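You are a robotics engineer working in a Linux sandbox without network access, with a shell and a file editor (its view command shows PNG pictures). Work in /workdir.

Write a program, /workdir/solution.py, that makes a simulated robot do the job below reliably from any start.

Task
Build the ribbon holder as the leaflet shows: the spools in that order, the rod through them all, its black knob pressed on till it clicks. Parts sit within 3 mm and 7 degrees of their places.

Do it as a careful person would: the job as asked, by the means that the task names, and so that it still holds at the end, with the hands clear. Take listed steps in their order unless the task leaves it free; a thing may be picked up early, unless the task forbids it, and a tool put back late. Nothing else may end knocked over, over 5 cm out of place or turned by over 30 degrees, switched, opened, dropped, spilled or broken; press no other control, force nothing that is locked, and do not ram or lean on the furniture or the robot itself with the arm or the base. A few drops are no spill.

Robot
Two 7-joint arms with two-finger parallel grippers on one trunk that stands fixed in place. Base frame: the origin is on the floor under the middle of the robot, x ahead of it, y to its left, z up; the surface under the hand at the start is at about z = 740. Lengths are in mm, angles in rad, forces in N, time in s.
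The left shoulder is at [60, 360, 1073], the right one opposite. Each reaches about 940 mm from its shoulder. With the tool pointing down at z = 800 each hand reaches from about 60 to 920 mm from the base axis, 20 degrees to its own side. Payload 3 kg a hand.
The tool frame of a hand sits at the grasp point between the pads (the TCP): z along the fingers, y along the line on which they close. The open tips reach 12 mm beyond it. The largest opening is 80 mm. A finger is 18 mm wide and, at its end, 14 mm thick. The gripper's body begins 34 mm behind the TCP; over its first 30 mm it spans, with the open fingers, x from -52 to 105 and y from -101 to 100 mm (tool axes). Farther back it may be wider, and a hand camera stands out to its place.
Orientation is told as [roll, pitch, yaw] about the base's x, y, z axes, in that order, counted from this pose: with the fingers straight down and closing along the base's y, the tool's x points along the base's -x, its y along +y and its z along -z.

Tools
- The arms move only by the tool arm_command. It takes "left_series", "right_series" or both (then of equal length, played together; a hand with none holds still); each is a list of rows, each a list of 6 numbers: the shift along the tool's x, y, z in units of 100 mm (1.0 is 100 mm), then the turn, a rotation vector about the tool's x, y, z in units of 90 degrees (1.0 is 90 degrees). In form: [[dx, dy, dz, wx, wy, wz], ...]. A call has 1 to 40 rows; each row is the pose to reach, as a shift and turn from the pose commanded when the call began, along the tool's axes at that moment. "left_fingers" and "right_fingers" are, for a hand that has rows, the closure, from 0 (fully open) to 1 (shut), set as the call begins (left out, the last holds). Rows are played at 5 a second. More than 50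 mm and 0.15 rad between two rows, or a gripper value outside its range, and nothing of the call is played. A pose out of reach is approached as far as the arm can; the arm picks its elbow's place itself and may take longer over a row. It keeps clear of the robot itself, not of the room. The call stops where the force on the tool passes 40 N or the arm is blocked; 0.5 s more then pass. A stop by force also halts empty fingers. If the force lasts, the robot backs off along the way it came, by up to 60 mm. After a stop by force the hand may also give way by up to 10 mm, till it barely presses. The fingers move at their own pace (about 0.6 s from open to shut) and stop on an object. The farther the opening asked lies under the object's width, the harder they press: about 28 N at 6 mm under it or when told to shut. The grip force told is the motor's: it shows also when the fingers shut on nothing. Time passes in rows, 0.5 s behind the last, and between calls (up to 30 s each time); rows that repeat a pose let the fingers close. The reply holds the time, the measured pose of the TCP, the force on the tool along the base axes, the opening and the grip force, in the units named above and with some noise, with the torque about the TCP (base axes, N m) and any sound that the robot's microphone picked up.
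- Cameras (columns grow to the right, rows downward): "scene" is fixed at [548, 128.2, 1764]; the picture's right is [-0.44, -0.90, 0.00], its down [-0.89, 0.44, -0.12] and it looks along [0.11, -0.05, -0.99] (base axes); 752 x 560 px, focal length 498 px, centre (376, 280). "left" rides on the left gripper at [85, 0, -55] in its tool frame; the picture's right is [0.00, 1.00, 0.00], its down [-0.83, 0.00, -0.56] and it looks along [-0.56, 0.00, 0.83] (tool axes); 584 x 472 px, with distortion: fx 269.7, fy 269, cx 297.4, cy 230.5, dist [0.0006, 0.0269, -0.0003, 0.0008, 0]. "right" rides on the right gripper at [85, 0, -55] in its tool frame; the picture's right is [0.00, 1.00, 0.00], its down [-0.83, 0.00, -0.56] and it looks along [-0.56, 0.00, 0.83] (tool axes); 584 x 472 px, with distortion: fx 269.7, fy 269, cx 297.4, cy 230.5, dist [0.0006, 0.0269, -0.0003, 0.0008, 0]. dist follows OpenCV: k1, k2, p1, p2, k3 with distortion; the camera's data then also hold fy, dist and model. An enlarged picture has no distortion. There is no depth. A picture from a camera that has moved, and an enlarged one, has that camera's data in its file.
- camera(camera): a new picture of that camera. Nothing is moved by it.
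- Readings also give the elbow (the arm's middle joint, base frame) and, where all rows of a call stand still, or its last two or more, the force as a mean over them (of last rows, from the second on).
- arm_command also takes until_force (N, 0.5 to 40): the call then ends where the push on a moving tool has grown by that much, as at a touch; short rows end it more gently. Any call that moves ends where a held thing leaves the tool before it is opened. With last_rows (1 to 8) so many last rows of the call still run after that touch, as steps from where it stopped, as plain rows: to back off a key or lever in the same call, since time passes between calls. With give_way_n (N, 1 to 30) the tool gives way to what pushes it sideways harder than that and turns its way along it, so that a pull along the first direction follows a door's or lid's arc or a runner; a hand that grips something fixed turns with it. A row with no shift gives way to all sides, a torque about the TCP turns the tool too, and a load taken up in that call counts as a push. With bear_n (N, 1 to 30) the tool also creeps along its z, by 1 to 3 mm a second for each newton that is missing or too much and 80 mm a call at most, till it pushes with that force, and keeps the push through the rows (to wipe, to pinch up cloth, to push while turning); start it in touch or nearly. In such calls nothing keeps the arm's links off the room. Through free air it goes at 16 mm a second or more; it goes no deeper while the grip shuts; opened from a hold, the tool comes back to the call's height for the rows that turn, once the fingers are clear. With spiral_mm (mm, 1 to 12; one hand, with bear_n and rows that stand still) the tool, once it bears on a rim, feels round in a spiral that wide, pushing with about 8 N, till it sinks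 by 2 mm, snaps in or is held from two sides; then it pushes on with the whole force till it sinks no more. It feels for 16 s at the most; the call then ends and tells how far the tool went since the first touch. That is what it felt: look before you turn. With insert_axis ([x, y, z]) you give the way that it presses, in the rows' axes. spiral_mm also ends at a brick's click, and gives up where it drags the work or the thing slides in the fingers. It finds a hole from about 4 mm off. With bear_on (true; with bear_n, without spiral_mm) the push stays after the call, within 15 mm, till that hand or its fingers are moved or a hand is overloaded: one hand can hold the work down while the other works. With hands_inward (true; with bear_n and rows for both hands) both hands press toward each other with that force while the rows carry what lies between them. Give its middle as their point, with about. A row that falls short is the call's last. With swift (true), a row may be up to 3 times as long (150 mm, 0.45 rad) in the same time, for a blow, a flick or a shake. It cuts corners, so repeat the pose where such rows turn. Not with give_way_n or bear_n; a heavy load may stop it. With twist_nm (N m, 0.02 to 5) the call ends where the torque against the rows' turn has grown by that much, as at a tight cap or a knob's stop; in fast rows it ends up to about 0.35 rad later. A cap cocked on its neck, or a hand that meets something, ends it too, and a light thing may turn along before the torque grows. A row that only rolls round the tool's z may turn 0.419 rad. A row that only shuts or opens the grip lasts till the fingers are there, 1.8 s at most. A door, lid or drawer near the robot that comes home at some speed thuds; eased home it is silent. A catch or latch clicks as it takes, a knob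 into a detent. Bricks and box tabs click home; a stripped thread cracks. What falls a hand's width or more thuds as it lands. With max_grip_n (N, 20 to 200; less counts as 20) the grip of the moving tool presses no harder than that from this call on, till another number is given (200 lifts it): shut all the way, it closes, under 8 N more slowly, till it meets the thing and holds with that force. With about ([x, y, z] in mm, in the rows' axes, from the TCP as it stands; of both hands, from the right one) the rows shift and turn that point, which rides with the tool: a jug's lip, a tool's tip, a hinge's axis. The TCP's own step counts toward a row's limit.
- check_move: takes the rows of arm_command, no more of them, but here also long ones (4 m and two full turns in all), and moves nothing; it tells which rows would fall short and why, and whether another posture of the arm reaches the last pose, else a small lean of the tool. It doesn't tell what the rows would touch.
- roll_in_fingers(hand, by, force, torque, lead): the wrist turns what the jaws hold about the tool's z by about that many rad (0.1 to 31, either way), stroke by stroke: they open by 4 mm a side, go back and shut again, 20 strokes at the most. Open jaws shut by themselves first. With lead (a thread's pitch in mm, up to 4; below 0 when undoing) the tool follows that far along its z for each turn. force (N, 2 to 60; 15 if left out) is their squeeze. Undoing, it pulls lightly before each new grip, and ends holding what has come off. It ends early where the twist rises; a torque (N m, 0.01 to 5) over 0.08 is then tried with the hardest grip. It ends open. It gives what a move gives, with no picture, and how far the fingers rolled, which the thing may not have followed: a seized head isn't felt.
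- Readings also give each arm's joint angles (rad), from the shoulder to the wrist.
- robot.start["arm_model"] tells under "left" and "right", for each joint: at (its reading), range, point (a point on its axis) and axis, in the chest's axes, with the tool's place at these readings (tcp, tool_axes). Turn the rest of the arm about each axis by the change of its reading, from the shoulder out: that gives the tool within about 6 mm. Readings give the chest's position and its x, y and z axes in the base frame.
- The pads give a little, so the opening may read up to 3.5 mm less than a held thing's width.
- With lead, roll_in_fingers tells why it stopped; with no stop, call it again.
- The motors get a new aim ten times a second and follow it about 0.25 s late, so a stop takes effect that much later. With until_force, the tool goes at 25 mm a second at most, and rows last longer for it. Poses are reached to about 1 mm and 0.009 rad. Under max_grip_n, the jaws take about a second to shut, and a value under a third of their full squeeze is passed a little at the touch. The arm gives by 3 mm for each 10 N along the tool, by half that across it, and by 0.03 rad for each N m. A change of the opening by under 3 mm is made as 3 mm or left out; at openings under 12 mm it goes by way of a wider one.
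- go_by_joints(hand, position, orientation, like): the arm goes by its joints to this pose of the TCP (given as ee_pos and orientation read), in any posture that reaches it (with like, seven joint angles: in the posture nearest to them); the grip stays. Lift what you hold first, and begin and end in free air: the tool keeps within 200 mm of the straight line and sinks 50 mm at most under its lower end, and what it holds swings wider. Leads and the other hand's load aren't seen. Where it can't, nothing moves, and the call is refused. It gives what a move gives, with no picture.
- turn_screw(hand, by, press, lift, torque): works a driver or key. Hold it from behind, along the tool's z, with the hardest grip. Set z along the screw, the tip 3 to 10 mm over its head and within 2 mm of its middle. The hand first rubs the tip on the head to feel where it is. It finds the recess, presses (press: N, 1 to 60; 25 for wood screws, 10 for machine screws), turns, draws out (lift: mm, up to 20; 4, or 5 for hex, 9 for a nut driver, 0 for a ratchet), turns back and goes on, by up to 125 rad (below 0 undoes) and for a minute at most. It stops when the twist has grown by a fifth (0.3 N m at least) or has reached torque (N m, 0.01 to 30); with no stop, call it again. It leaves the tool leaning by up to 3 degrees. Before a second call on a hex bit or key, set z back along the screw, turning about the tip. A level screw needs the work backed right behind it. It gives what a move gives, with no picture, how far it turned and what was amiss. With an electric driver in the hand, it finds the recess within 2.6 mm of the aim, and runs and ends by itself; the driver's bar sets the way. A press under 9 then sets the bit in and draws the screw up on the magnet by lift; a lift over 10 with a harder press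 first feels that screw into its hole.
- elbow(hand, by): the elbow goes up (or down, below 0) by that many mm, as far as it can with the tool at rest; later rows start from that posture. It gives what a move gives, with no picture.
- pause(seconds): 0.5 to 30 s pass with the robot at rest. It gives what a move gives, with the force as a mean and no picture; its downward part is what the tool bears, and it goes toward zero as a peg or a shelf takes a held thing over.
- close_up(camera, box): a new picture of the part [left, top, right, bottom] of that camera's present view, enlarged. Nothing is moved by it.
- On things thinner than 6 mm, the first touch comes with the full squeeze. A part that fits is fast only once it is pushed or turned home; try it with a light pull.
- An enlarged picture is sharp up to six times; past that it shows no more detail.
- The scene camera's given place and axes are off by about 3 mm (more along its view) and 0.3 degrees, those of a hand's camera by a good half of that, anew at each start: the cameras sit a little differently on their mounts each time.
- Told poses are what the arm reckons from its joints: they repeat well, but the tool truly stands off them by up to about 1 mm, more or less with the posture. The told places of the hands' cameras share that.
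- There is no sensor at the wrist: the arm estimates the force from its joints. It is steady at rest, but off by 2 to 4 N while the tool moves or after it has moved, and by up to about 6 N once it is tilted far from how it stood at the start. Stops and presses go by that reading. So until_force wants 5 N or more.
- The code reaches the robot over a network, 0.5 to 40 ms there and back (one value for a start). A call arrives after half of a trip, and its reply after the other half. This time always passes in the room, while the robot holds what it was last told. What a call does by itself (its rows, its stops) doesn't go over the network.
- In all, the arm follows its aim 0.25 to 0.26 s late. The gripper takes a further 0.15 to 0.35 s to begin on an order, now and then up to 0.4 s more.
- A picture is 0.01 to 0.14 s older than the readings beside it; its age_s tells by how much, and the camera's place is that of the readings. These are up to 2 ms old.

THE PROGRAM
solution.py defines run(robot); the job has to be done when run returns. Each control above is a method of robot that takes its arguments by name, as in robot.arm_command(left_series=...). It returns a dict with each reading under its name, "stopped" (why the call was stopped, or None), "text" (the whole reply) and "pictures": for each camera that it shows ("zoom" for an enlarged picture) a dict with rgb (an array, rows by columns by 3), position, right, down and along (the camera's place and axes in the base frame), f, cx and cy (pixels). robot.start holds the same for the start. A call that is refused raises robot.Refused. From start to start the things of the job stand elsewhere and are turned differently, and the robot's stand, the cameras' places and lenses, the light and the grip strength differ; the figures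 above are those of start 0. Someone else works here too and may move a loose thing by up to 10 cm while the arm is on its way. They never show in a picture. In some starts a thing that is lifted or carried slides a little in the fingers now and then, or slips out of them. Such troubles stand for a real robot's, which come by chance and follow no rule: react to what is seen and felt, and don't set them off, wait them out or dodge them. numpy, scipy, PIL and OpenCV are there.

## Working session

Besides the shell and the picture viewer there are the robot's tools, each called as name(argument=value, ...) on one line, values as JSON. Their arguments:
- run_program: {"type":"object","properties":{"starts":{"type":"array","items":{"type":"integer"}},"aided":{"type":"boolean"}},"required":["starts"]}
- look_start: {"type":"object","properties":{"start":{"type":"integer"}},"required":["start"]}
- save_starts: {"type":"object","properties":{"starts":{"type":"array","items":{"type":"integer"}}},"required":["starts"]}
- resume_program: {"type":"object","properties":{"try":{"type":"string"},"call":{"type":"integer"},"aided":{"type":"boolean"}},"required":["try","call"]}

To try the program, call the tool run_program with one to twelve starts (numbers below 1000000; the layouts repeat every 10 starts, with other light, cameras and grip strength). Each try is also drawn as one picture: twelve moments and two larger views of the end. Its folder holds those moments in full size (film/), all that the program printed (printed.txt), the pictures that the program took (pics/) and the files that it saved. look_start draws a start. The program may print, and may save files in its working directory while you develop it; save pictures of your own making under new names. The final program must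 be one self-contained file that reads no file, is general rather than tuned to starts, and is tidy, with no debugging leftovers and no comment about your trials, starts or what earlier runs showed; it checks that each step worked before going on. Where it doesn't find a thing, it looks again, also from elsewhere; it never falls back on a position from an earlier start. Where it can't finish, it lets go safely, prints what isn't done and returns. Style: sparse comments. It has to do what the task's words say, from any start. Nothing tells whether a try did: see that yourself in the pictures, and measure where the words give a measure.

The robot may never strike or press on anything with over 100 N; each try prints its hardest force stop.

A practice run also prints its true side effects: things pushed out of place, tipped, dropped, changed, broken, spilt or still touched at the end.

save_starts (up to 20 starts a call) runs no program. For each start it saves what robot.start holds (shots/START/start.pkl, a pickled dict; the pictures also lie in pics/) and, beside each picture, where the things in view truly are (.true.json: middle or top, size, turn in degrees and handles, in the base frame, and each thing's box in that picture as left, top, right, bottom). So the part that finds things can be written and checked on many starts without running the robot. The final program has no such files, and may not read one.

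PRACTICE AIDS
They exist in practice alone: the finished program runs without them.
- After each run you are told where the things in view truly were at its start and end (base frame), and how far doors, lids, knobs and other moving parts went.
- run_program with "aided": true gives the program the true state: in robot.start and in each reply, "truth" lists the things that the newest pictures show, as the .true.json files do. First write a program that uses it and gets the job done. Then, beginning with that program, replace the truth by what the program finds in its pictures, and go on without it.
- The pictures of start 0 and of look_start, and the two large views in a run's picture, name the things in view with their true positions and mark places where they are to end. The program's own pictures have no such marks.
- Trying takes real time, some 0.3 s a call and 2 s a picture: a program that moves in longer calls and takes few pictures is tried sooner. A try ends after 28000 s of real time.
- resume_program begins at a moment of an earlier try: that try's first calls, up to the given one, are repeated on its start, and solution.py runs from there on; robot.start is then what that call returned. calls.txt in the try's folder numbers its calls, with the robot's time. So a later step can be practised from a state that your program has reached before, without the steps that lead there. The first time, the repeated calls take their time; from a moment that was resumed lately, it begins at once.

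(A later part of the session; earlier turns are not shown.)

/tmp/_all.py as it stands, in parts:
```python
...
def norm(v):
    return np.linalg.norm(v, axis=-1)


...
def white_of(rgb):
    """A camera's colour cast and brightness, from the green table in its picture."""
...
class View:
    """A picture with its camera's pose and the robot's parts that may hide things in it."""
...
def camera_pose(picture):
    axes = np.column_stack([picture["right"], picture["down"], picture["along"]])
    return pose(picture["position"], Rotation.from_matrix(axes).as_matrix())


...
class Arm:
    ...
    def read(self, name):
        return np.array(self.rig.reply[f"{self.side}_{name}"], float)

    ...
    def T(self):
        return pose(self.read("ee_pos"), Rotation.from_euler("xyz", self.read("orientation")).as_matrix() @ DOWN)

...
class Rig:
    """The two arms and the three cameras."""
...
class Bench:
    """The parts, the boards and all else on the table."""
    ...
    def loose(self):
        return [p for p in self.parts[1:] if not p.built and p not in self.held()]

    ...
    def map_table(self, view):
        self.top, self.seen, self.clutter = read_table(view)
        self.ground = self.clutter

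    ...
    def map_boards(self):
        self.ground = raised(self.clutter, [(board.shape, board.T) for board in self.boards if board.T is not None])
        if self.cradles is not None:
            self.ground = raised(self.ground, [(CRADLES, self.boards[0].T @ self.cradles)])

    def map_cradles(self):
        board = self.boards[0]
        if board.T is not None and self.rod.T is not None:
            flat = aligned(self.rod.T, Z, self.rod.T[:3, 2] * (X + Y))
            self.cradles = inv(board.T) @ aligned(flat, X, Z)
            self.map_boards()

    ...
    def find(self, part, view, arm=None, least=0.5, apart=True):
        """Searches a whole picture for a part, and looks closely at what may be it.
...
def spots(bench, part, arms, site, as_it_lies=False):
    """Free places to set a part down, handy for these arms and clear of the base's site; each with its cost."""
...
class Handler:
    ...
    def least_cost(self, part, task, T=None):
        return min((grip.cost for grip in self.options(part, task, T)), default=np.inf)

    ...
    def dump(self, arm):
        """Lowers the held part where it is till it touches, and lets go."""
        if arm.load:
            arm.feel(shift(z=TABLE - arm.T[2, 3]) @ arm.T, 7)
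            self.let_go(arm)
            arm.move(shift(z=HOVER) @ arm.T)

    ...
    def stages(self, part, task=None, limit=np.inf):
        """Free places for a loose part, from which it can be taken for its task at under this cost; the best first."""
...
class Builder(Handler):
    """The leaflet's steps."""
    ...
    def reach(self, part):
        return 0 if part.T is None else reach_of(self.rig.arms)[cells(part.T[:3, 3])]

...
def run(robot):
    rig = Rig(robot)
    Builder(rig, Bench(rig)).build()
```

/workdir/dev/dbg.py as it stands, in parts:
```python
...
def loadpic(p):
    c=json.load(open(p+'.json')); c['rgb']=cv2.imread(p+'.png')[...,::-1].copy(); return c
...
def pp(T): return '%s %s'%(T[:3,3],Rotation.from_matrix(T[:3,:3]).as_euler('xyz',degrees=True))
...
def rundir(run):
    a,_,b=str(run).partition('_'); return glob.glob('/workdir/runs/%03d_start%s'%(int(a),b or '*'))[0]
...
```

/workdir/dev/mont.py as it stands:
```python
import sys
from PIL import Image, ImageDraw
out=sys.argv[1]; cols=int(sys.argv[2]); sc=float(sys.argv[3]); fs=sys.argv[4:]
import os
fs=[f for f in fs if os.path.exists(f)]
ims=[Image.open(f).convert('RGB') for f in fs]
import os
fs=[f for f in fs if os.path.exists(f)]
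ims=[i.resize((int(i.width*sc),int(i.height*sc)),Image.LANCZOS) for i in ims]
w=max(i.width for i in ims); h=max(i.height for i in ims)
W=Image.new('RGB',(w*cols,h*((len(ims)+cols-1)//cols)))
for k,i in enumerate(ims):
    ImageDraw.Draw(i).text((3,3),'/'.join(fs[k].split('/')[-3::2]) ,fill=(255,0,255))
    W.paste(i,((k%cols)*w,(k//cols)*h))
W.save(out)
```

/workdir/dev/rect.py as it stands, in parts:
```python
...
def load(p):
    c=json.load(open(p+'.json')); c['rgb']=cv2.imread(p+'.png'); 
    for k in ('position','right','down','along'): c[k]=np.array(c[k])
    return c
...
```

run_program(starts=[280,281,282,283,284,285,286,287,288,289,290,297])

```text
start 280: the program ran to its end; ended at 535 s after 370 calls; force stops 0; side effects: none; picture: runs/054_start280/film.png
truly, at the start (base frame, mm): ribbon holder base middle [733.0, 63.0, 751.0], turned 51.0 degrees; satin ribbon spool middle [795.0, 248.0, 771.0], turned 38.0 degrees; satin ribbon spool middle [705.0, 331.0, 771.0], turned 38.0 degrees; satin ribbon spool middle [795.0, 358.0, 771.0], turned 38.0 degrees; satin ribbon spool middle [705.0, 275.0, 771.0], turned 38.0 degrees; satin ribbon spool middle [795.0, 303.0, 771.0], turned 38.0 degrees; end panel middle [600.0, 256.0, 746.0], turned 88.0 degrees; end panel middle [727.0, -127.0, 754.0], turned 3.0 degrees; spool rod middle [751.0, -270.0, 764.0], turned -90.0 degrees; top rail middle [723.0, -200.0, 754.0], turned 0.0 degrees; rod knob middle [897.0, 101.0, 750.0], turned -15.0 degrees; holder parts board middle [750.0, -195.0, 752.0], turned -90.0 degrees; yellow t-shirt middle [772.0, -473.0, 762.0], its own corners (two of the hem, then the upper outer ends) [[721.0, -480.0, 745.0], [740.0, -471.0, 742.0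], [810.0, -530.0, 741.0], [688.0, -395.0, 741.0]], the middle of its top edge [820.0, -429.0, 742.0], 22% lying open
truly, at the end (base frame, mm): ribbon holder base middle [632.0, 55.0, 751.0], turned -90.0 degrees; satin ribbon spool middle [632.0, 113.0, 778.0], turned 0.0 degrees; satin ribbon spool middle [632.0, 84.0, 778.0], turned 0.0 degrees; satin ribbon spool middle [632.0, 56.0, 778.0], turned 0.0 degrees; satin ribbon spool middle [632.0, 26.0, 778.0], turned 0.0 degrees; satin ribbon spool middle [632.0, -3.0, 778.0], turned 0.0 degrees; end panel middle [632.0, -29.0, 796.0], turned 90.0 degrees; end panel middle [632.0, 139.0, 796.0], turned -90.0 degrees; spool rod middle [632.0, 52.0, 778.0], turned 0.0 degrees; top rail middle [632.0, 55.0, 834.0], turned 90.0 degrees; rod knob middle [632.0, 156.0, 778.0], turned -178.0 degrees
Trouble: the left arm stopped on its way: stopped in row 7 (left hand): the held thing left the tool; the commanded pose is now the measured one
Trouble: the first panel slipped out of the fingers
The ribbon holder is built.

start 281: the program ran to its end; ended at 642 s after 395 calls; force stops 0; side effects: none; picture: runs/054_start281/film.png
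truly, at the start (base frame, mm): ribbon holder base middle [796.0, -159.0, 751.0], turned -102.0 degrees; satin ribbon spool middle [795.0, 48.0, 771.0], turned 38.0 degrees; satin ribbon spool middle [705.0, 131.0, 771.0], turned 38.0 degrees; satin ribbon spool middle [795.0, 158.0, 771.0], turned 38.0 degrees; satin ribbon spool middle [705.0, 75.0, 771.0], turned 38.0 degrees; satin ribbon spool middle [795.0, 103.0, 771.0], turned 38.0 degrees; end panel middle [935.0, -267.0, 746.0], turned -121.0 degrees; end panel middle [637.0, -177.0, 746.0], turned 7.0 degrees; spool rod middle [730.0, -497.0, 764.0], turned -91.0 degrees; top rail middle [704.0, -383.0, 754.0], turned -151.0 degrees; rod knob middle [633.0, -278.0, 750.0], turned -91.0 degrees; reel board middle [750.0, 103.0, 747.0], turned -90.0 degrees
truly, at the end (base frame, mm): ribbon holder base middle [631.0, -104.0, 751.0], turned -90.0 degrees; satin ribbon spool middle [631.0, -46.0, 778.0], turned 0.0 degrees; satin ribbon spool middle [631.0, -75.0, 778.0], turned 0.0 degrees; satin ribbon spool middle [631.0, -104.0, 778.0], turned 0.0 degrees; satin ribbon spool middle [631.0, -132.0, 778.0], turned 0.0 degrees; satin ribbon spool middle [631.0, -161.0, 778.0], turned 0.0 degrees; end panel middle [631.0, -20.0, 796.0], turned 89.0 degrees; end panel middle [631.0, -188.0, 796.0], turned -83.0 degrees; spool rod middle [631.0, -106.0, 778.0], turned 0.0 degrees; top rail middle [632.0, -103.0, 834.0], turned -90.0 degrees; rod knob middle [632.0, -3.0, 778.0], turned 0.0 degrees; holder parts board middle [731.0, -420.0, 752.0], turned -91.0 degrees
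The ribbon holder is built.

start 282: the program ran to its end; ended at 173 s after 138 calls; force stops 0; side effects: none; picture: runs/054_start282/film.png
truly, at the start (base frame, mm): ribbon holder base middle [756.0, -77.0, 751.0], turned -113.0 degrees; satin ribbon spool middle [795.0, 98.0, 771.0], turned 38.0 degrees; satin ribbon spool middle [705.0, 181.0, 771.0], turned 38.0 degrees; satin ribbon spool middle [795.0, 208.0, 771.0], turned 38.0 degrees; satin ribbon spool middle [705.0, 125.0, 771.0], turned 38.0 degrees; satin ribbon spool middle [795.0, 153.0, 771.0], turned 38.0 degrees; end panel middle [866.0, -282.0, 754.0], turned 13.0 degrees; end panel middle [612.0, -178.0, 746.0], turned -94.0 degrees; spool rod middle [757.0, -457.0, 764.0], turned -87.0 degrees; top rail middle [726.0, -388.0, 754.0], turned 3.0 degrees; rod knob middle [636.0, -331.0, 758.0], turned -115.0 degrees; reel board middle [750.0, 153.0, 747.0], turned -90.0 degrees; holder parts board middle [753.0, -382.0, 752.0], turned -87.0 degrees
truly, at the end (base frame, mm): ribbon holder base middle [689.0, -70.0, 751.0], turned -70.0 degrees; satin ribbon spool middle [795.0, 98.0, 771.0], turned 180.0 degrees; satin ribbon spool middle [705.0, 181.0, 771.0], turned 180.0 degrees; satin ribbon spool middle [795.0, 208.0, 771.0], turned 180.0 degrees; satin ribbon spool middle [705.0, 125.0, 771.0], turned 180.0 degrees; satin ribbon spool middle [775.0, 6.0, 765.0], turned -90.0 degrees; end panel middle [866.0, -282.0, 754.0], turned 13.0 degrees; end panel middle [612.0, -178.0, 746.0], turned -94.0 degrees; spool rod middle [757.0, -457.0, 764.0], turned -87.0 degrees; top rail middle [830.0, -142.0, 746.0], turned 60.0 degrees; rod knob middle [636.0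, -331.0, 758.0], turned -115.0 degrees; holder parts board middle [753.0, -382.0, 752.0], turned -87.0 degrees
Trouble: the second panel cannot be taken
Trouble: the second panel cannot be taken
Trouble: the second panel cannot be taken
Trouble: the second panel cannot be taken
Trouble: the second panel cannot be taken
Trouble: the second panel cannot be taken
Trouble: the second panel cannot be taken
Trouble: the second panel cannot be taken
Trouble: the second panel cannot be taken
Trouble: the second panel cannot be taken
Trouble: the second panel cannot be taken
Trouble: the second panel cannot be taken
Not in place: first panel, second panel, red spool, yellow spool, green spool, blue spool, pink spool, rod, knob, top rail

start 283: the program ran to its end; ended at 536 s after 373 calls; force stops 0; side effects: none; picture: runs/054_start283/film.png
truly, at the start (base frame, mm): ribbon holder base middle [824.0, 80.0, 751.0], turned 47.0 degrees; satin ribbon spool middle [795.0, 248.0, 771.0], turned 38.0 degrees; satin ribbon spool middle [705.0, 331.0, 771.0], turned 38.0 degrees; satin ribbon spool middle [795.0, 358.0, 771.0], turned 38.0 degrees; satin ribbon spool middle [705.0, 275.0, 771.0], turned 38.0 degrees; satin ribbon spool middle [795.0, 303.0, 771.0], turned 38.0 degrees; end panel middle [628.0, 137.0, 746.0], turned 2.0 degrees; end panel middle [632.0, -3.0, 746.0], turned -91.0 degrees; spool rod middle [784.0, -278.0, 764.0], turned -80.0 degrees; top rail middle [745.0, -214.0, 754.0], turned 10.0 degrees; rod knob middle [645.0, -290.0, 758.0], turned 105.0 degrees; reel board middle [750.0, 303.0, 747.0], turned -90.0 degrees; holder parts board middle [770.0, -204.0, 752.0], turned -80.0 degrees; yellow t-shirt middle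 [772.0, -473.0, 762.0], its own corners (two of the hem, then the upper outer ends) [[721.0, -480.0, 745.0], [740.0, -471.0, 742.0], [810.0, -530.0, 741.0], [688.0, -395.0, 741.0]], the middle of its top edge [820.0, -429.0, 742.0], 22% lying open
truly, at the end (base frame, mm): ribbon holder base middle [713.0, 23.0, 751.0], turned -109.0 degrees; satin ribbon spool middle [732.0, 77.0, 778.0], turned -19.0 degrees; satin ribbon spool middle [723.0, 50.0, 778.0], turned -19.0 degrees; satin ribbon spool middle [713.0, 23.0, 778.0], turned -19.0 degrees; satin ribbon spool middle [703.0, -5.0, 778.0], turned 161.0 degrees; satin ribbon spool middle [694.0, -31.0, 778.0], turned -19.0 degrees; end panel middle [685.0, -56.0, 796.0], turned -110.0 degrees; end panel middle [741.0, 102.0, 796.0], turned 71.0 degrees; spool rod middle [712.0, 21.0, 778.0], turned -19.0 degrees; top rail middle [713.0, 23.0, 834.0], turned 71.0 degrees; rod knob middle [746.0, 118.0, 778.0], turned 161.0 degrees
NoGrip: there is no way to take the knob
The ribbon holder is built.

start 284: the program ran to its end; ended at 528 s after 372 calls; force stops 0; side effects: none; picture: runs/054_start284/film.png
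truly, at the start (base frame, mm): ribbon holder base middle [769.0, -60.0, 751.0], turned -94.0 degrees; satin ribbon spool middle [790.0, 151.0, 771.0], turned 37.0 degrees; satin ribbon spool middle [702.0, 236.0, 771.0], turned 36.0 degrees; satin ribbon spool middle [793.0, 260.0, 771.0], turned 36.0 degrees; satin ribbon spool middle [700.0, 180.0, 771.0], turned 37.0 degrees; satin ribbon spool middle [791.0, 206.0, 771.0], turned 36.0 degrees; end panel middle [649.0, -174.0, 751.0], turned 75.0 degrees; end panel middle [849.0, -222.0, 754.0], turned 160.0 degrees; spool rod middle [732.0, -380.0, 764.0], turned -87.0 degrees; top rail middle [700.0, -311.0, 754.0], turned 3.0 degrees; rod knob middle [897.0, -98.0, 750.0], turned 33.0 degrees; holder parts board middle [727.0, -305.0, 752.0], turned -87.0 degrees; reel board middle [746.0, 207.0, 747.0], turned -91.0 degrees
truly, at the end (base frame, mm): ribbon holder base middle [631.0, 2.0, 751.0], turned -90.0 degrees; satin ribbon spool middle [631.0, 60.0, 778.0], turned 0.0 degrees; satin ribbon spool middle [631.0, 31.0, 778.0], turned 0.0 degrees; satin ribbon spool middle [631.0, 2.0, 778.0], turned 0.0 degrees; satin ribbon spool middle [631.0, -27.0, 778.0], turned 0.0 degrees; satin ribbon spool middle [632.0, -56.0, 778.0], turned 0.0 degrees; end panel middle [632.0, -82.0, 796.0], turned -90.0 degrees; end panel middle [631.0, 86.0, 796.0], turned 91.0 degrees; spool rod middle [631.0, -1.0, 778.0], turned 0.0 degrees; top rail middle [631.0, 2.0, 834.0], turned 90.0 degrees; rod knob middle [631.0, 103.0, 778.0], turned -180.0 degrees; holder parts board middle [727.0, -305.0, 752.0], turned -87.0 degrees
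The ribbon holder is built.

start 285: the program ran to its end; ended at 339 s after 198 calls; force stops 0; side effects: none; picture: runs/054_start285/film.png
truly, at the start (base frame, mm): ribbon holder base middle [783.0, -45.0, 751.0], turned 48.0 degrees; satin ribbon spool middle [795.0, 148.0, 771.0], turned 38.0 degrees; satin ribbon spool middle [705.0, 231.0, 771.0], turned 38.0 degrees; satin ribbon spool middle [795.0, 258.0, 771.0], turned 38.0 degrees; satin ribbon spool middle [705.0, 175.0, 771.0], turned 38.0 degrees; satin ribbon spool middle [795.0, 203.0, 771.0], turned 38.0 degrees; end panel middle [608.0, -25.0, 746.0], turned 131.0 degrees; end panel middle [757.0, -229.0, 754.0], turned -14.0 degrees; spool rod middle [769.0, -379.0, 764.0], turned -90.0 degrees; top rail middle [741.0, -309.0, 754.0], turned 0.0 degrees; rod knob middle [645.0, -196.0, 758.0], turned 44.0 degrees; reel board middle [750.0, 203.0, 747.0], turned -90.0 degrees; holder parts board middle [768.0, -304.0, 752.0], turned -90.0 degrees
truly, at the end (base frame, mm): ribbon holder base middle [630.0, -19.0, 751.0], turned -90.0 degrees; satin ribbon spool middle [795.0, 148.0, 771.0], turned 38.0 degrees; satin ribbon spool middle [705.0, 231.0, 771.0], turned 38.0 degrees; satin ribbon spool middle [795.0, 258.0, 771.0], turned 38.0 degrees; satin ribbon spool middle [705.0, 175.0, 771.0], turned 38.0 degrees; satin ribbon spool middle [795.0, 203.0, 771.0], turned 38.0 degrees; end panel middle [630.0, 65.0, 796.0], turned -90.0 degrees; end panel middle [773.0, -158.0, 746.0], turned -35.0 degrees; spool rod middle [780.0, -392.0, 764.0], turned -94.0 degrees; top rail middle [831.0, -126.0, 746.0], turned -30.0 degrees; rod knob middle [687.0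, -182.0, 751.0], turned -41.0 degrees
Trouble: the left arm stopped on its way: stopped in row 2 (left hand): the held thing left the tool; the commanded pose is now the measured one
Trouble: the first panel slipped out of the fingers
NoGrip: there is no way to take the knob
Trouble: the right arm stopped on its way: stopped in row 7 (right hand): the held thing left the tool; the commanded pose is now the measured one
Trouble: the second panel slipped out of the fingers
Trouble: the second panel can be neither taken nor drawn nearer
Trouble: the second panel can be neither taken nor drawn nearer
Trouble: the second panel can be neither taken nor drawn nearer
Trouble: the second panel can be neither taken nor drawn nearer
Trouble: the second panel can be neither taken nor drawn nearer
Trouble: the second panel can be neither taken nor drawn nearer
Trouble: the second panel can be neither taken nor drawn nearer
Trouble: the second panel can be neither taken nor drawn nearer
Trouble: the second panel can be neither taken nor drawn nearer
Trouble: the second panel can be neither taken nor drawn nearer
Trouble: the second panel can be neither taken nor drawn nearer
Not in place: second panel, red spool, yellow spool, green spool, blue spool, pink spool, rod, knob, top rail

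start 286: the program ran to its end; ended at 450 s after 333 calls; force stops 0; side effects: none; picture: runs/054_start286/film.png
truly, at the start (base frame, mm): ribbon holder base middle [817.0, -93.0, 751.0], turned -19.0 degrees; satin ribbon spool middle [795.0, 98.0, 771.0], turned 38.0 degrees; satin ribbon spool middle [705.0, 181.0, 771.0], turned 38.0 degrees; satin ribbon spool middle [795.0, 208.0, 771.0], turned 38.0 degrees; satin ribbon spool middle [705.0, 125.0, 771.0], turned 38.0 degrees; satin ribbon spool middle [795.0, 153.0, 771.0], turned 38.0 degrees; end panel middle [586.0, -13.0, 746.0], turned -89.0 degrees; end panel middle [597.0, -155.0, 746.0], turned -103.0 degrees; spool rod middle [773.0, -451.0, 764.0], turned -94.0 degrees; top rail middle [751.0, -379.0, 754.0], turned -4.0 degrees; rod knob middle [662.0, -203.0, 750.0], turned -44.0 degrees; holder parts board middle [778.0, -376.0, 752.0], turned -94.0 degrees; reel board middle [750.0, 153.0, 747.0], turned -90.0 degrees
truly, at the end (base frame, mm): ribbon holder base middle [697.0, -67.0, 751.0], turned -71.0 degrees; satin ribbon spool middle [678.0, -12.0, 778.0], turned 19.0 degrees; satin ribbon spool middle [688.0, -40.0, 778.0], turned 19.0 degrees; satin ribbon spool middle [697.0, -67.0, 778.0], turned 19.0 degrees; satin ribbon spool middle [707.0, -95.0, 778.0], turned 19.0 degrees; satin ribbon spool middle [716.0, -122.0, 778.0], turned -161.0 degrees; end panel middle [725.0, -146.0, 796.0], turned 109.0 degrees; end panel middle [670.0, 12.0, 796.0], turned -71.0 degrees; spool rod middle [698.0, -70.0, 778.0], turned 19.0 degrees; top rail middle [698.0, -67.0, 834.0], turned -71.0 degrees; rod knob middle [664.0, 28.0, 778.0], turned 19.0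 degrees
The ribbon holder is built.

start 287: the program ran to its end; ended at 560 s after 382 calls; force stops 0; side effects: none; picture: runs/054_start287/film.png
truly, at the start (base frame, mm): ribbon holder base middle [745.0, -49.0, 751.0], turned -138.0 degrees; satin ribbon spool middle [795.0, 148.0, 771.0], turned 38.0 degrees; satin ribbon spool middle [705.0, 231.0, 771.0], turned 38.0 degrees; satin ribbon spool middle [795.0, 258.0, 771.0], turned 38.0 degrees; satin ribbon spool middle [705.0, 175.0, 771.0], turned 38.0 degrees; satin ribbon spool middle [795.0, 203.0, 771.0], turned 38.0 degrees; end panel middle [674.0, -223.0, 754.0], turned -5.0 degrees; end panel middle [888.0, -298.0, 752.0], turned -73.0 degrees; spool rod middle [726.0, -373.0, 764.0], turned -95.0 degrees; top rail middle [683.0, -286.0, 754.0], turned -2.0 degrees; rod knob middle [812.0, -309.0, 758.0], turned 63.0 degrees; reel board middle [750.0, 203.0, 747.0], turned -90.0 degrees; holder parts board middle [732.0, -298.0, 752.0], turned -95.0 degrees; yellow t-shirt middle [772.0, -573.0, 762.0], its own corners (two of the hem, then the upper outer ends) [[721.0, -580.0, 745.0], [740.0, -571.0, 742.0], [810.0, -630.0, 741.0], [688.0, -495.0, 741.0]], the middle of its top edge [820.0, -529.0, 742.0], 22% lying open
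truly, at the end (base frame, mm): ribbon holder base middle [632.0, -16.0, 751.0], turned -90.0 degrees; satin ribbon spool middle [632.0, 41.0, 778.0], turned 0.0 degrees; satin ribbon spool middle [632.0, 13.0, 778.0], turned 0.0 degrees; satin ribbon spool middle [632.0, -17.0, 778.0], turned 180.0 degrees; satin ribbon spool middle [632.0, -46.0, 778.0], turned 0.0 degrees; satin ribbon spool middle [632.0, -75.0, 778.0], turned 0.0 degrees; end panel middle [632.0, -101.0, 796.0], turned 90.0 degrees; end panel middle [632.0, 68.0, 796.0], turned -93.0 degrees; spool rod middle [632.0, -19.0, 778.0], turned 0.0 degrees; top rail middle [632.0, -16.0, 834.0], turned -90.0 degrees; rod knob middle [632.0, 84.0, 778.0], turned -180.0 degrees; holder parts board middle [732.0, -298.0, 752.0], turned -95.0 degrees
The ribbon holder is built.

start 288: the program ran to its end; ended at 522 s after 385 calls; force stops 0; side effects: none; picture: runs/054_start288/film.png
truly, at the start (base frame, mm): ribbon holder base middle [809.0, -99.0, 751.0], turned -7.0 degrees; satin ribbon spool middle [795.0, 98.0, 771.0], turned 38.0 degrees; satin ribbon spool middle [705.0, 181.0, 771.0], turned 38.0 degrees; satin ribbon spool middle [795.0, 208.0, 771.0], turned 38.0 degrees; satin ribbon spool middle [705.0, 125.0, 771.0], turned 38.0 degrees; satin ribbon spool middle [795.0, 153.0, 771.0], turned 38.0 degrees; end panel middle [682.0, -265.0, 754.0], turned 57.0 degrees; end panel middle [628.0, -84.0, 746.0], turned -101.0 degrees; spool rod middle [751.0, -420.0, 764.0], turned -90.0 degrees; top rail middle [723.0, -350.0, 754.0], turned 0.0 degrees; rod knob middle [698.0, -497.0, 750.0], turned -16.0 degrees; reel board middle [750.0, 153.0, 747.0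], turned -90.0 degrees; holder parts board middle [750.0, -345.0, 752.0], turned -90.0 degrees
truly, at the end (base frame, mm): ribbon holder base middle [630.0, -64.0, 751.0], turned -90.0 degrees; satin ribbon spool middle [631.0, -6.0, 778.0], turned 0.0 degrees; satin ribbon spool middle [631.0, -35.0, 778.0], turned 0.0 degrees; satin ribbon spool middle [630.0, -64.0, 778.0], turned 0.0 degrees; satin ribbon spool middle [630.0, -94.0, 778.0], turned 0.0 degrees; satin ribbon spool middle [630.0, -122.0, 778.0], turned 0.0 degrees; end panel middle [631.0, 20.0, 796.0], turned -91.0 degrees; end panel middle [630.0, -148.0, 796.0], turned 90.0 degrees; spool rod middle [630.0, -66.0, 778.0], turned 0.0 degrees; top rail middle [630.0, -64.0, 834.0], turned 90.0 degrees; rod knob middle [631.0, 37.0, 778.0], turned 179.0 degrees; holder parts board middle [750.0, -347.0, 752.0], turned -90.0 degrees
The ribbon holder is built.

start 289: the program ran to its end; ended at 626 s after 406 calls; force stops 0; side effects: none; picture: runs/054_start289/film.png
truly, at the start (base frame, mm): ribbon holder base middle [743.0, -144.0, 751.0], turned 136.0 degrees; satin ribbon spool middle [795.0, 48.0, 771.0], turned 38.0 degrees; satin ribbon spool middle [705.0, 131.0, 771.0], turned 38.0 degrees; satin ribbon spool middle [795.0, 158.0, 771.0], turned 38.0 degrees; satin ribbon spool middle [705.0, 75.0, 771.0], turned 38.0 degrees; satin ribbon spool middle [795.0, 103.0, 771.0], turned 38.0 degrees; end panel middle [917.0, -213.0, 746.0], turned 88.0 degrees; end panel middle [764.0, -325.0, 754.0], turned -175.0 degrees; spool rod middle [751.0, -470.0, 764.0], turned -90.0 degrees; top rail middle [707.0, -408.0, 754.0], turned -1.0 degrees;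 rod knob middle [668.0, -325.0, 758.0], turned 76.0 degrees; holder parts board middle [750.0, -395.0, 752.0], turned -90.0 degrees
truly, at the end (base frame, mm): ribbon holder base middle [632.0, -107.0, 751.0], turned -90.0 degrees; satin ribbon spool middle [632.0, -49.0, 778.0], turned 0.0 degrees; satin ribbon spool middle [632.0, -78.0, 778.0], turned -180.0 degrees; satin ribbon spool middle [632.0, -107.0, 778.0], turned -180.0 degrees; satin ribbon spool middle [632.0, -136.0, 778.0], turned 0.0 degrees; satin ribbon spool middle [632.0, -165.0, 778.0], turned 0.0 degrees; end panel middle [632.0, -191.0, 796.0], turned 90.0 degrees; end panel middle [632.0, -23.0, 796.0], turned -91.0 degrees; spool rod middle [632.0, -110.0, 778.0], turned 0.0 degrees; top rail middle [632.0, -107.0, 834.0], turned 90.0 degrees; rod knob middle [632.0, -6.0, 778.0], turned -180.0 degrees; holder parts board middle [750.0, -395.0, 752.0], turned -90.0 degrees
Trouble: the left arm stopped on its way: stopped in row 5 (left hand): the held thing left the tool; the commanded pose is now the measured one
Trouble: the yellow spool slipped out of the fingers
The ribbon holder is built.

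start 290: the program ran to its end; ended at 579 s after 391 calls; force stops 0; side effects: none; picture: runs/054_start290/film.png
truly, at the start (base frame, mm): ribbon holder base middle [733.0, 63.0, 751.0], turned 51.0 degrees; satin ribbon spool middle [795.0, 248.0, 771.0], turned 38.0 degrees; satin ribbon spool middle [705.0, 331.0, 771.0], turned 38.0 degrees; satin ribbon spool middle [795.0, 358.0, 771.0], turned 38.0 degrees; satin ribbon spool middle [705.0, 275.0, 771.0], turned 38.0 degrees; satin ribbon spool middle [795.0, 303.0, 771.0], turned 38.0 degrees; end panel middle [600.0, 256.0, 746.0], turned 88.0 degrees; end panel middle [727.0, -127.0, 754.0], turned 3.0 degrees; spool rod middle [751.0, -270.0, 764.0], turned -90.0 degrees; top rail middle [723.0, -200.0, 754.0], turned 0.0 degrees; rod knob middle [897.0, 101.0, 750.0], turned -15.0 degrees; reel board middle [750.0, 303.0, 747.0], turned -90.0 degrees
truly, at the end (base frame, mm): ribbon holder base middle [689.0, 75.0, 751.0], turned -71.0 degrees; satin ribbon spool middle [670.0, 129.0, 778.0], turned -161.0 degrees; satin ribbon spool middle [680.0, 102.0, 778.0], turned 19.0 degrees; satin ribbon spool middle [689.0, 75.0, 778.0], turned -161.0 degrees; satin ribbon spool middle [699.0, 47.0, 778.0], turned 19.0 degrees; satin ribbon spool middle [708.0, 20.0, 778.0], turned 19.0 degrees; end panel middle [662.0, 154.0, 796.0], turned -71.0 degrees; end panel middle [717.0, -5.0, 796.0], turned 109.0 degrees; spool rod middle [690.0, 72.0, 778.0], turned 19.0 degrees; top rail middle [690.0, 74.0, 834.0], turned -71.0 degrees; rod knob middle [656.0, 170.0, 778.0], turned -161.0 degrees
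Trouble: the fingers did not close on the base
Trouble: the base is not where it was
The ribbon holder is built.

start 297: the program ran to its end; ended at 634 s after 394 calls; force stops 0; side effects: none; picture: runs/054_start297/film.png
truly, at the start (base frame, mm): ribbon holder base middle [745.0, -49.0, 751.0], turned -138.0 degrees; satin ribbon spool middle [795.0, 148.0, 771.0], turned 38.0 degrees; satin ribbon spool middle [705.0, 231.0, 771.0], turned 38.0 degrees; satin ribbon spool middle [795.0, 258.0, 771.0], turned 38.0 degrees; satin ribbon spool middle [705.0, 175.0, 771.0], turned 38.0 degrees; satin ribbon spool middle [795.0, 203.0, 771.0], turned 38.0 degrees; end panel middle [674.0, -223.0, 754.0], turned -5.0 degrees; end panel middle [888.0, -298.0, 752.0], turned -73.0 degrees; spool rod middle [726.0, -373.0, 764.0], turned -95.0 degrees; top rail middle [683.0, -286.0, 754.0], turned -2.0 degrees; rod knob middle [812.0, -309.0, 758.0], turned 63.0 degrees; holder parts board middle [732.0, -298.0, 752.0], turned -95.0 degrees; reel board middle [750.0, 203.0, 747.0], turned -90.0 degrees; yellow t-shirt middle [772.0, -573.0, 762.0], its own corners (two of the hem, then the upper outer ends) [[721.0, -580.0, 745.0], [740.0, -571.0, 742.0], [810.0, -630.0, 741.0], [688.0, -495.0, 741.0]], the middle of its top edge [820.0, -529.0, 742.0], 22% lying open
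truly, at the end (base frame, mm): ribbon holder base middle [630.0, -15.0, 751.0], turned -90.0 degrees; satin ribbon spool middle [630.0, 43.0, 778.0], turned 0.0 degrees; satin ribbon spool middle [630.0, 14.0, 778.0], turned 0.0 degrees; satin ribbon spool middle [630.0, -15.0, 778.0], turned -180.0 degrees; satin ribbon spool middle [630.0, -43.0, 778.0], turned 0.0 degrees; satin ribbon spool middle [630.0, -73.0, 778.0], turned 0.0 degrees; end panel middle [630.0, 69.0, 796.0], turned -88.0 degrees; end panel middle [630.0, -99.0, 796.0], turned 86.0 degrees; spool rod middle [630.0, -17.0, 778.0], turned 0.0 degrees; top rail middle [630.0, -14.0, 834.0], turned 90.0 degrees; rod knob middle [630.0, 86.0, 778.0], turned 0.0 degrees; holder parts board middle [732.0, -298.0, 752.0], turned -95.0 degrees
Trouble: the fingers did not close on the knob
The ribbon holder is built.
```

```bash
cd /workdir; for s in 282 285; do ls runs/054_start$s/pics/*.png | sort -V | sed 's/.*\///;s/.png//' | tr '\n' ' '; echo; done; a=runs/054_start282/pics; b=runs/054_start285/pics; python3 dev/mont.py /tmp/a.png 2 1.2 $a/003_scene.png $(ls $a/*scene.png | sort -V | tail -1) $b/003_scene.png $(ls $b/*scene.png | sort -V | tail -1)
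```

```text
000_left 000_right 000_scene 003_scene 004_zoom 008_right 012_zoom 014_zoom 015_zoom 016_zoom 017_zoom 018_zoom 020_zoom 021_zoom 022_zoom 023_zoom 025_zoom 026_zoom 027_zoom 033_right 041_right 047_right 052_right 060_right 066_right 075_left 084_left 091_left 097_scene 098_zoom 099_scene 100_zoom 101_scene 102_zoom 103_zoom 104_scene 105_zoom 106_scene 107_zoom 108_zoom 109_scene 110_zoom 111_scene 112_zoom 113_zoom 114_scene 115_zoom 116_scene 117_zoom 118_zoom 119_scene 120_zoom 121_scene 122_zoom 123_zoom 124_scene 125_zoom 126_scene 127_zoom 128_zoom 129_scene 130_zoom 131_scene 132_zoom 133_zoom 134_scene 135_zoom 136_scene 137_zoom 138_zoom 139_scene 140_zoom 141_zoom 142_scene 143_zoom 144_scene 145_zoom 146_zoom 147_scene 148_zoom 149_scene 150_zoom 151_zoom 152_scene 153_zoom 154_scene 155_zoom 156_zoom 
000_left 000_right 000_scene 003_scene 004_zoom 008_right 011_zoom 012_zoom 014_zoom 015_zoom 016_zoom 017_zoom 018_zoom 019_zoom 021_zoom 022_zoom 023_zoom 025_zoom 031_left 042_scene 043_zoom 044_scene 045_zoom 046_zoom 052_left 060_left 066_left 074_right 083_right 088_right 097_left 098_zoom 105_scene 106_zoom 107_zoom 120_left 121_zoom 129_right 137_right 143_right 148_right 157_right 160_right 166_right 169_right 174_right 187_scene 188_zoom 189_scene 190_zoom 191_scene 192_zoom 193_zoom 194_scene 195_zoom 196_zoom 197_scene 198_zoom 199_zoom 200_scene 201_zoom 202_zoom 203_scene 204_zoom 205_zoom 206_scene 207_zoom 208_zoom 209_scene 210_zoom 211_zoom 212_scene 213_zoom 214_zoom 215_scene 216_zoom 217_zoom 218_scene 219_zoom 220_zoom 221_scene 222_zoom 223_zoom 224_scene 225_zoom 226_zoom 
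```

View /tmp/a.png

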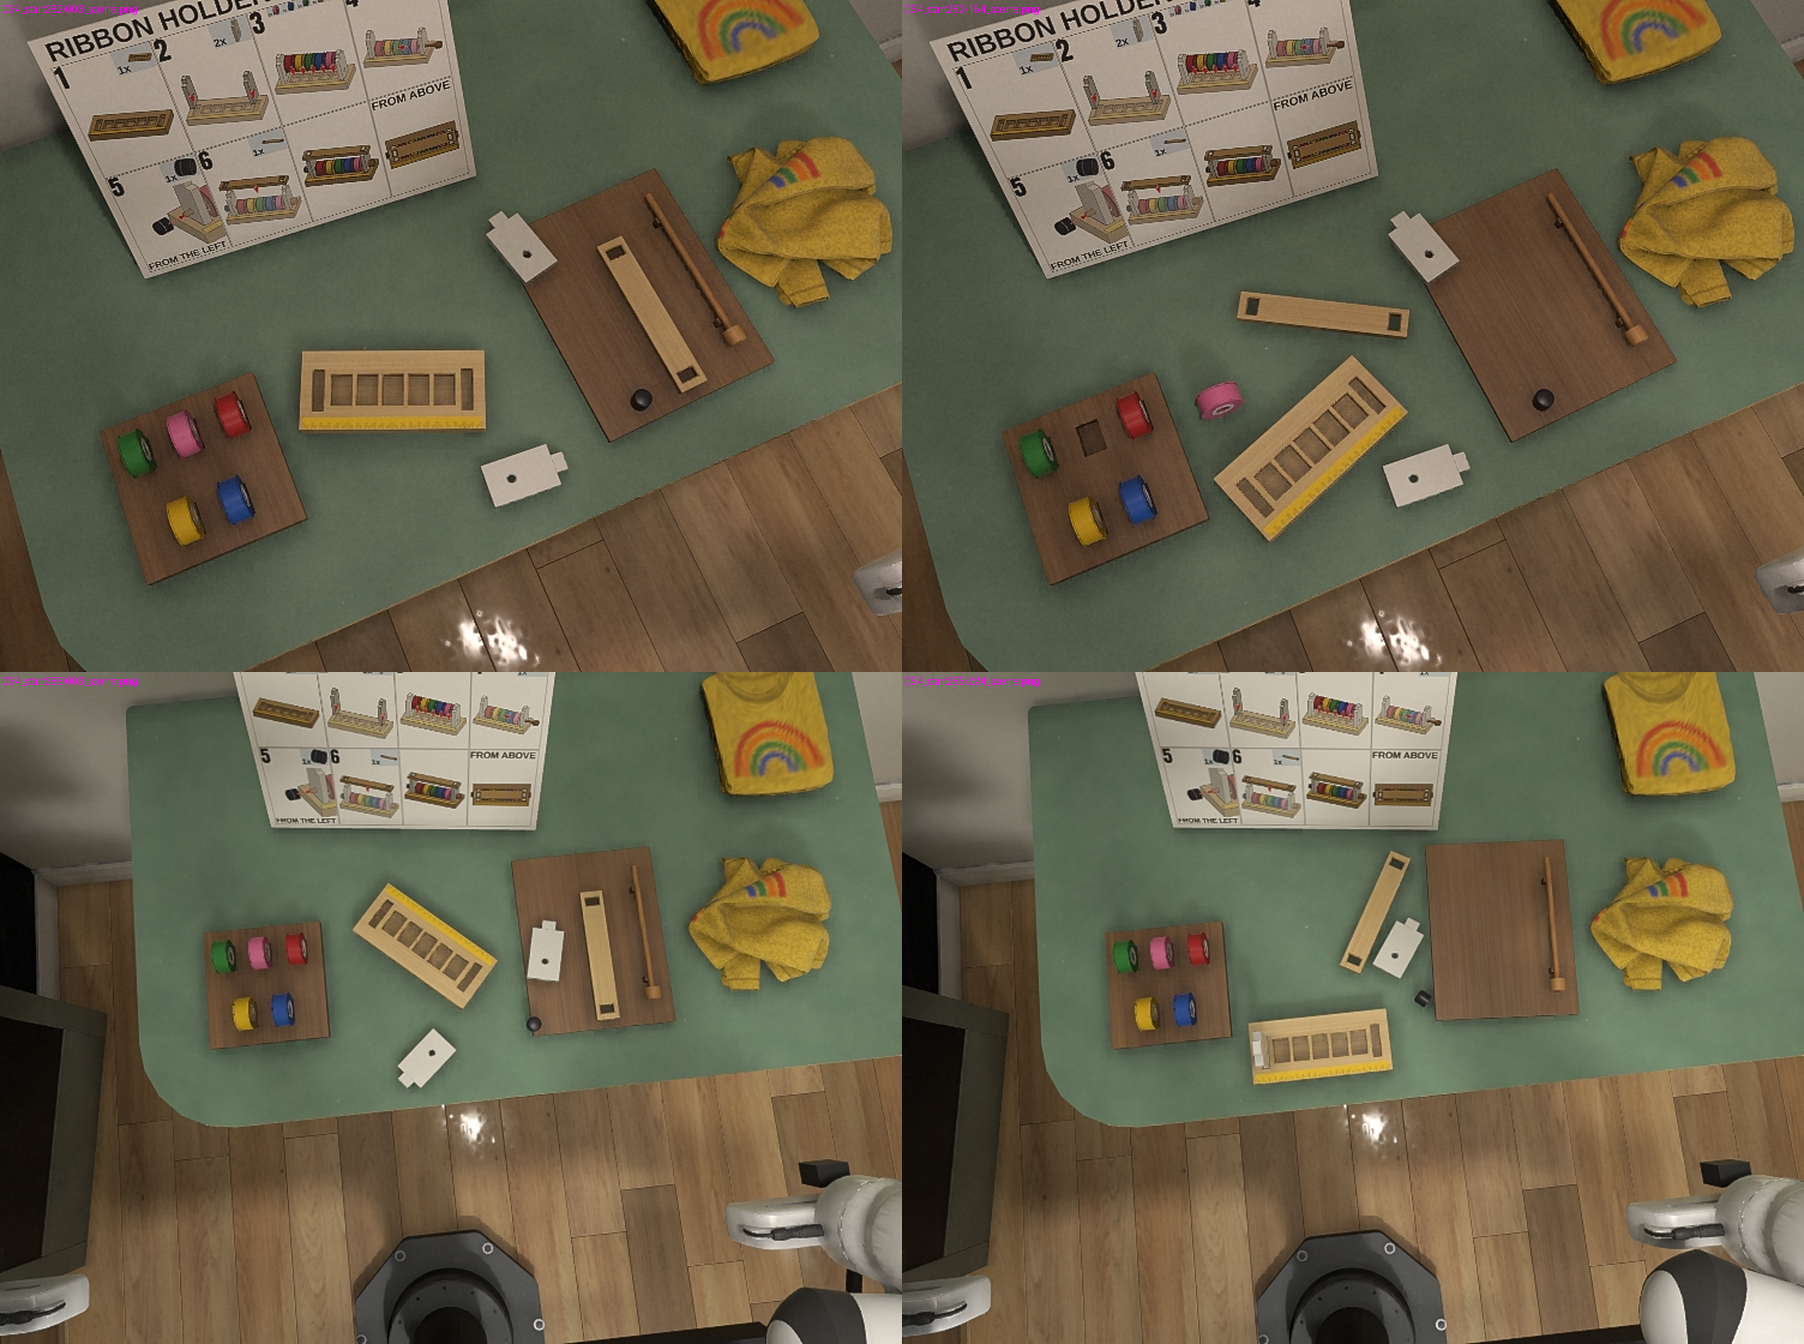

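save_starts(starts=[282,285])

```text
shots/282: start.pkl, pics/000_scene.true.json, pics/000_right.true.json, pics/000_left.true.json
shots/285: start.pkl, pics/000_scene.true.json, pics/000_right.true.json, pics/000_left.true.json
```

```bash
cd /workdir; cat >> dev/dbg.py <<'E'
def endstate(run,pic=None):
    """a bench from a run's last scene picture; the start must be saved"""
    n=int(run.split('_')[1]); d=rundir(run)
    st=pickle.load(open(f'/workdir/shots/{n}/start.pkl','rb'))
    class R: start=st
    rig=Rig(R); rig.__class__=FakeRig
    for a in rig.arms:
        rig.reply[a.side+'_ee_pos']=a.home[:3,3].tolist()
    f=pic or sorted(glob.glob(d+'/pics/*scene.png'),key=lambda f:int(os.path.basename(f).split('_')[0]))[-1][:-4]
    c0=loadpic(d+'/pics/003_scene'); v0=View(c0,camera_pose(c0),white_of(c0['rgb']))
    c=loadpic(f); rig.v=v=View(c,camera_pose(c),white_of(c['rgb']))
    b=Bench(rig); b.map_table(v0)
    for p in [b.base]+b.boards: b.find(p,v)
    b.map_boards()
    for p in [b.rail,*b.panels,*b.spools,b.rod,b.knob]: b.find(p,v)
    b.map_cradles(); B=Builder(rig,b); B.site=b.base.T; b.base.built=True
    return B,b,rig
E
cat > /tmp/t6.py <<'E'
exec(open('dev/dbg.py').read())
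import warnings; warnings.simplefilter('ignore')
B,b,rig=endstate('54_282')
for p in b.parts+b.boards: print(p.name,None if p.T is None else pp(p.T))
pickle.dump(([p.T for p in b.parts+b.boards]),open('/tmp/s282.pkl','wb'))
for p in b.panels:
    task=B.task(p,b.base.T)
    t=time.time()
    print(p.name,B.reach(p),B.least_cost(p,task),len(list(spots(b,p,task.arms,B.site))),[(round(c,1),T[:2,3]) for c,T in B.stages(p,task)[:3]],time.time()-t)
p=max(b.panels,key=B.reach); task=B.task(p,b.base.T)
print(sorted({(round(c,1),*T[:2,3].round()) for c,T in spots(b,p,task.arms,B.site)})[::4])
for q in b.loose():
    if q is p or norm(q.T[:3,3]-b.base.T[:3,3])>260: continue
    T,q.T=q.T,None
    print('without',q.name,B.least_cost(p,task),[(round(c,1),T[:2,3]) for c,T in B.stages(p,task)[:2]])
    q.T=T
E
time python3 /tmp/t6.py
```

```text
base [687.3  -59.39 751.82] [ -0.05   0.43 -69.93]
first panel [ 609.87 -166.67  746.  ] [ -0.     0.   -94.03]
second panel [ 859.88 -267.82  759.3 ] [ 1.46 -0.18 13.32]
red spool [792.87 107.25 771.96] [  0.81 -89.94  90.99]
yellow spool [702.97 190.44 771.94] [-178.37  -89.86  -91.98]
green spool [792.74 217.25 771.39] [-177.65  -89.97  -92.32]
blue spool [702.63 134.47 772.22] [  1.38 -89.91  89.43]
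pink spool [773.05  16.19 765.02] [ 179.95  -89.9  -179.81]
rod [ 657.33 -446.43  764.  ] [179.79 -89.99   2.6 ]
knob [ 632.7  -316.28  762.76] [-0.04 -0.02  0.  ]
top rail [ 827.28 -130.91  746.  ] [-0.   -0.   60.09]
parts board [ 749.4  -369.4   747.05] [1.47 0.09 2.88]
reel board [748.73 163.14 748.35] [-0.3   0.25 -0.15]
first panel 583.1174924489917 4.030456104235338 16 [(np.float64(8.2), array([ 620., -194.])), (np.float64(8.2), array([ 620., -194.])), (np.float64(8.3), array([ 620., -194.]))] 1.5645530223846436
second panel 805.1732794870928 inf 0 [] 0.2950296401977539
[]
without first panel inf [(np.float64(8.7), array([ 620., -194.])), (np.float64(8.8), array([ 620., -194.]))]
without red spool inf []
without yellow spool inf []
without blue spool inf []
without pink spool inf [(np.float64(12.5), array([778.,  10.])), (np.float64(12.9), array([778.,  10.]))]
without top rail inf [(np.float64(9.1), array([ 838., -174.])), (np.float64(9.9), array([ 838., -174.]))]
real	0m16.464s
user	0m17.667s
sys	0m0.120s
```

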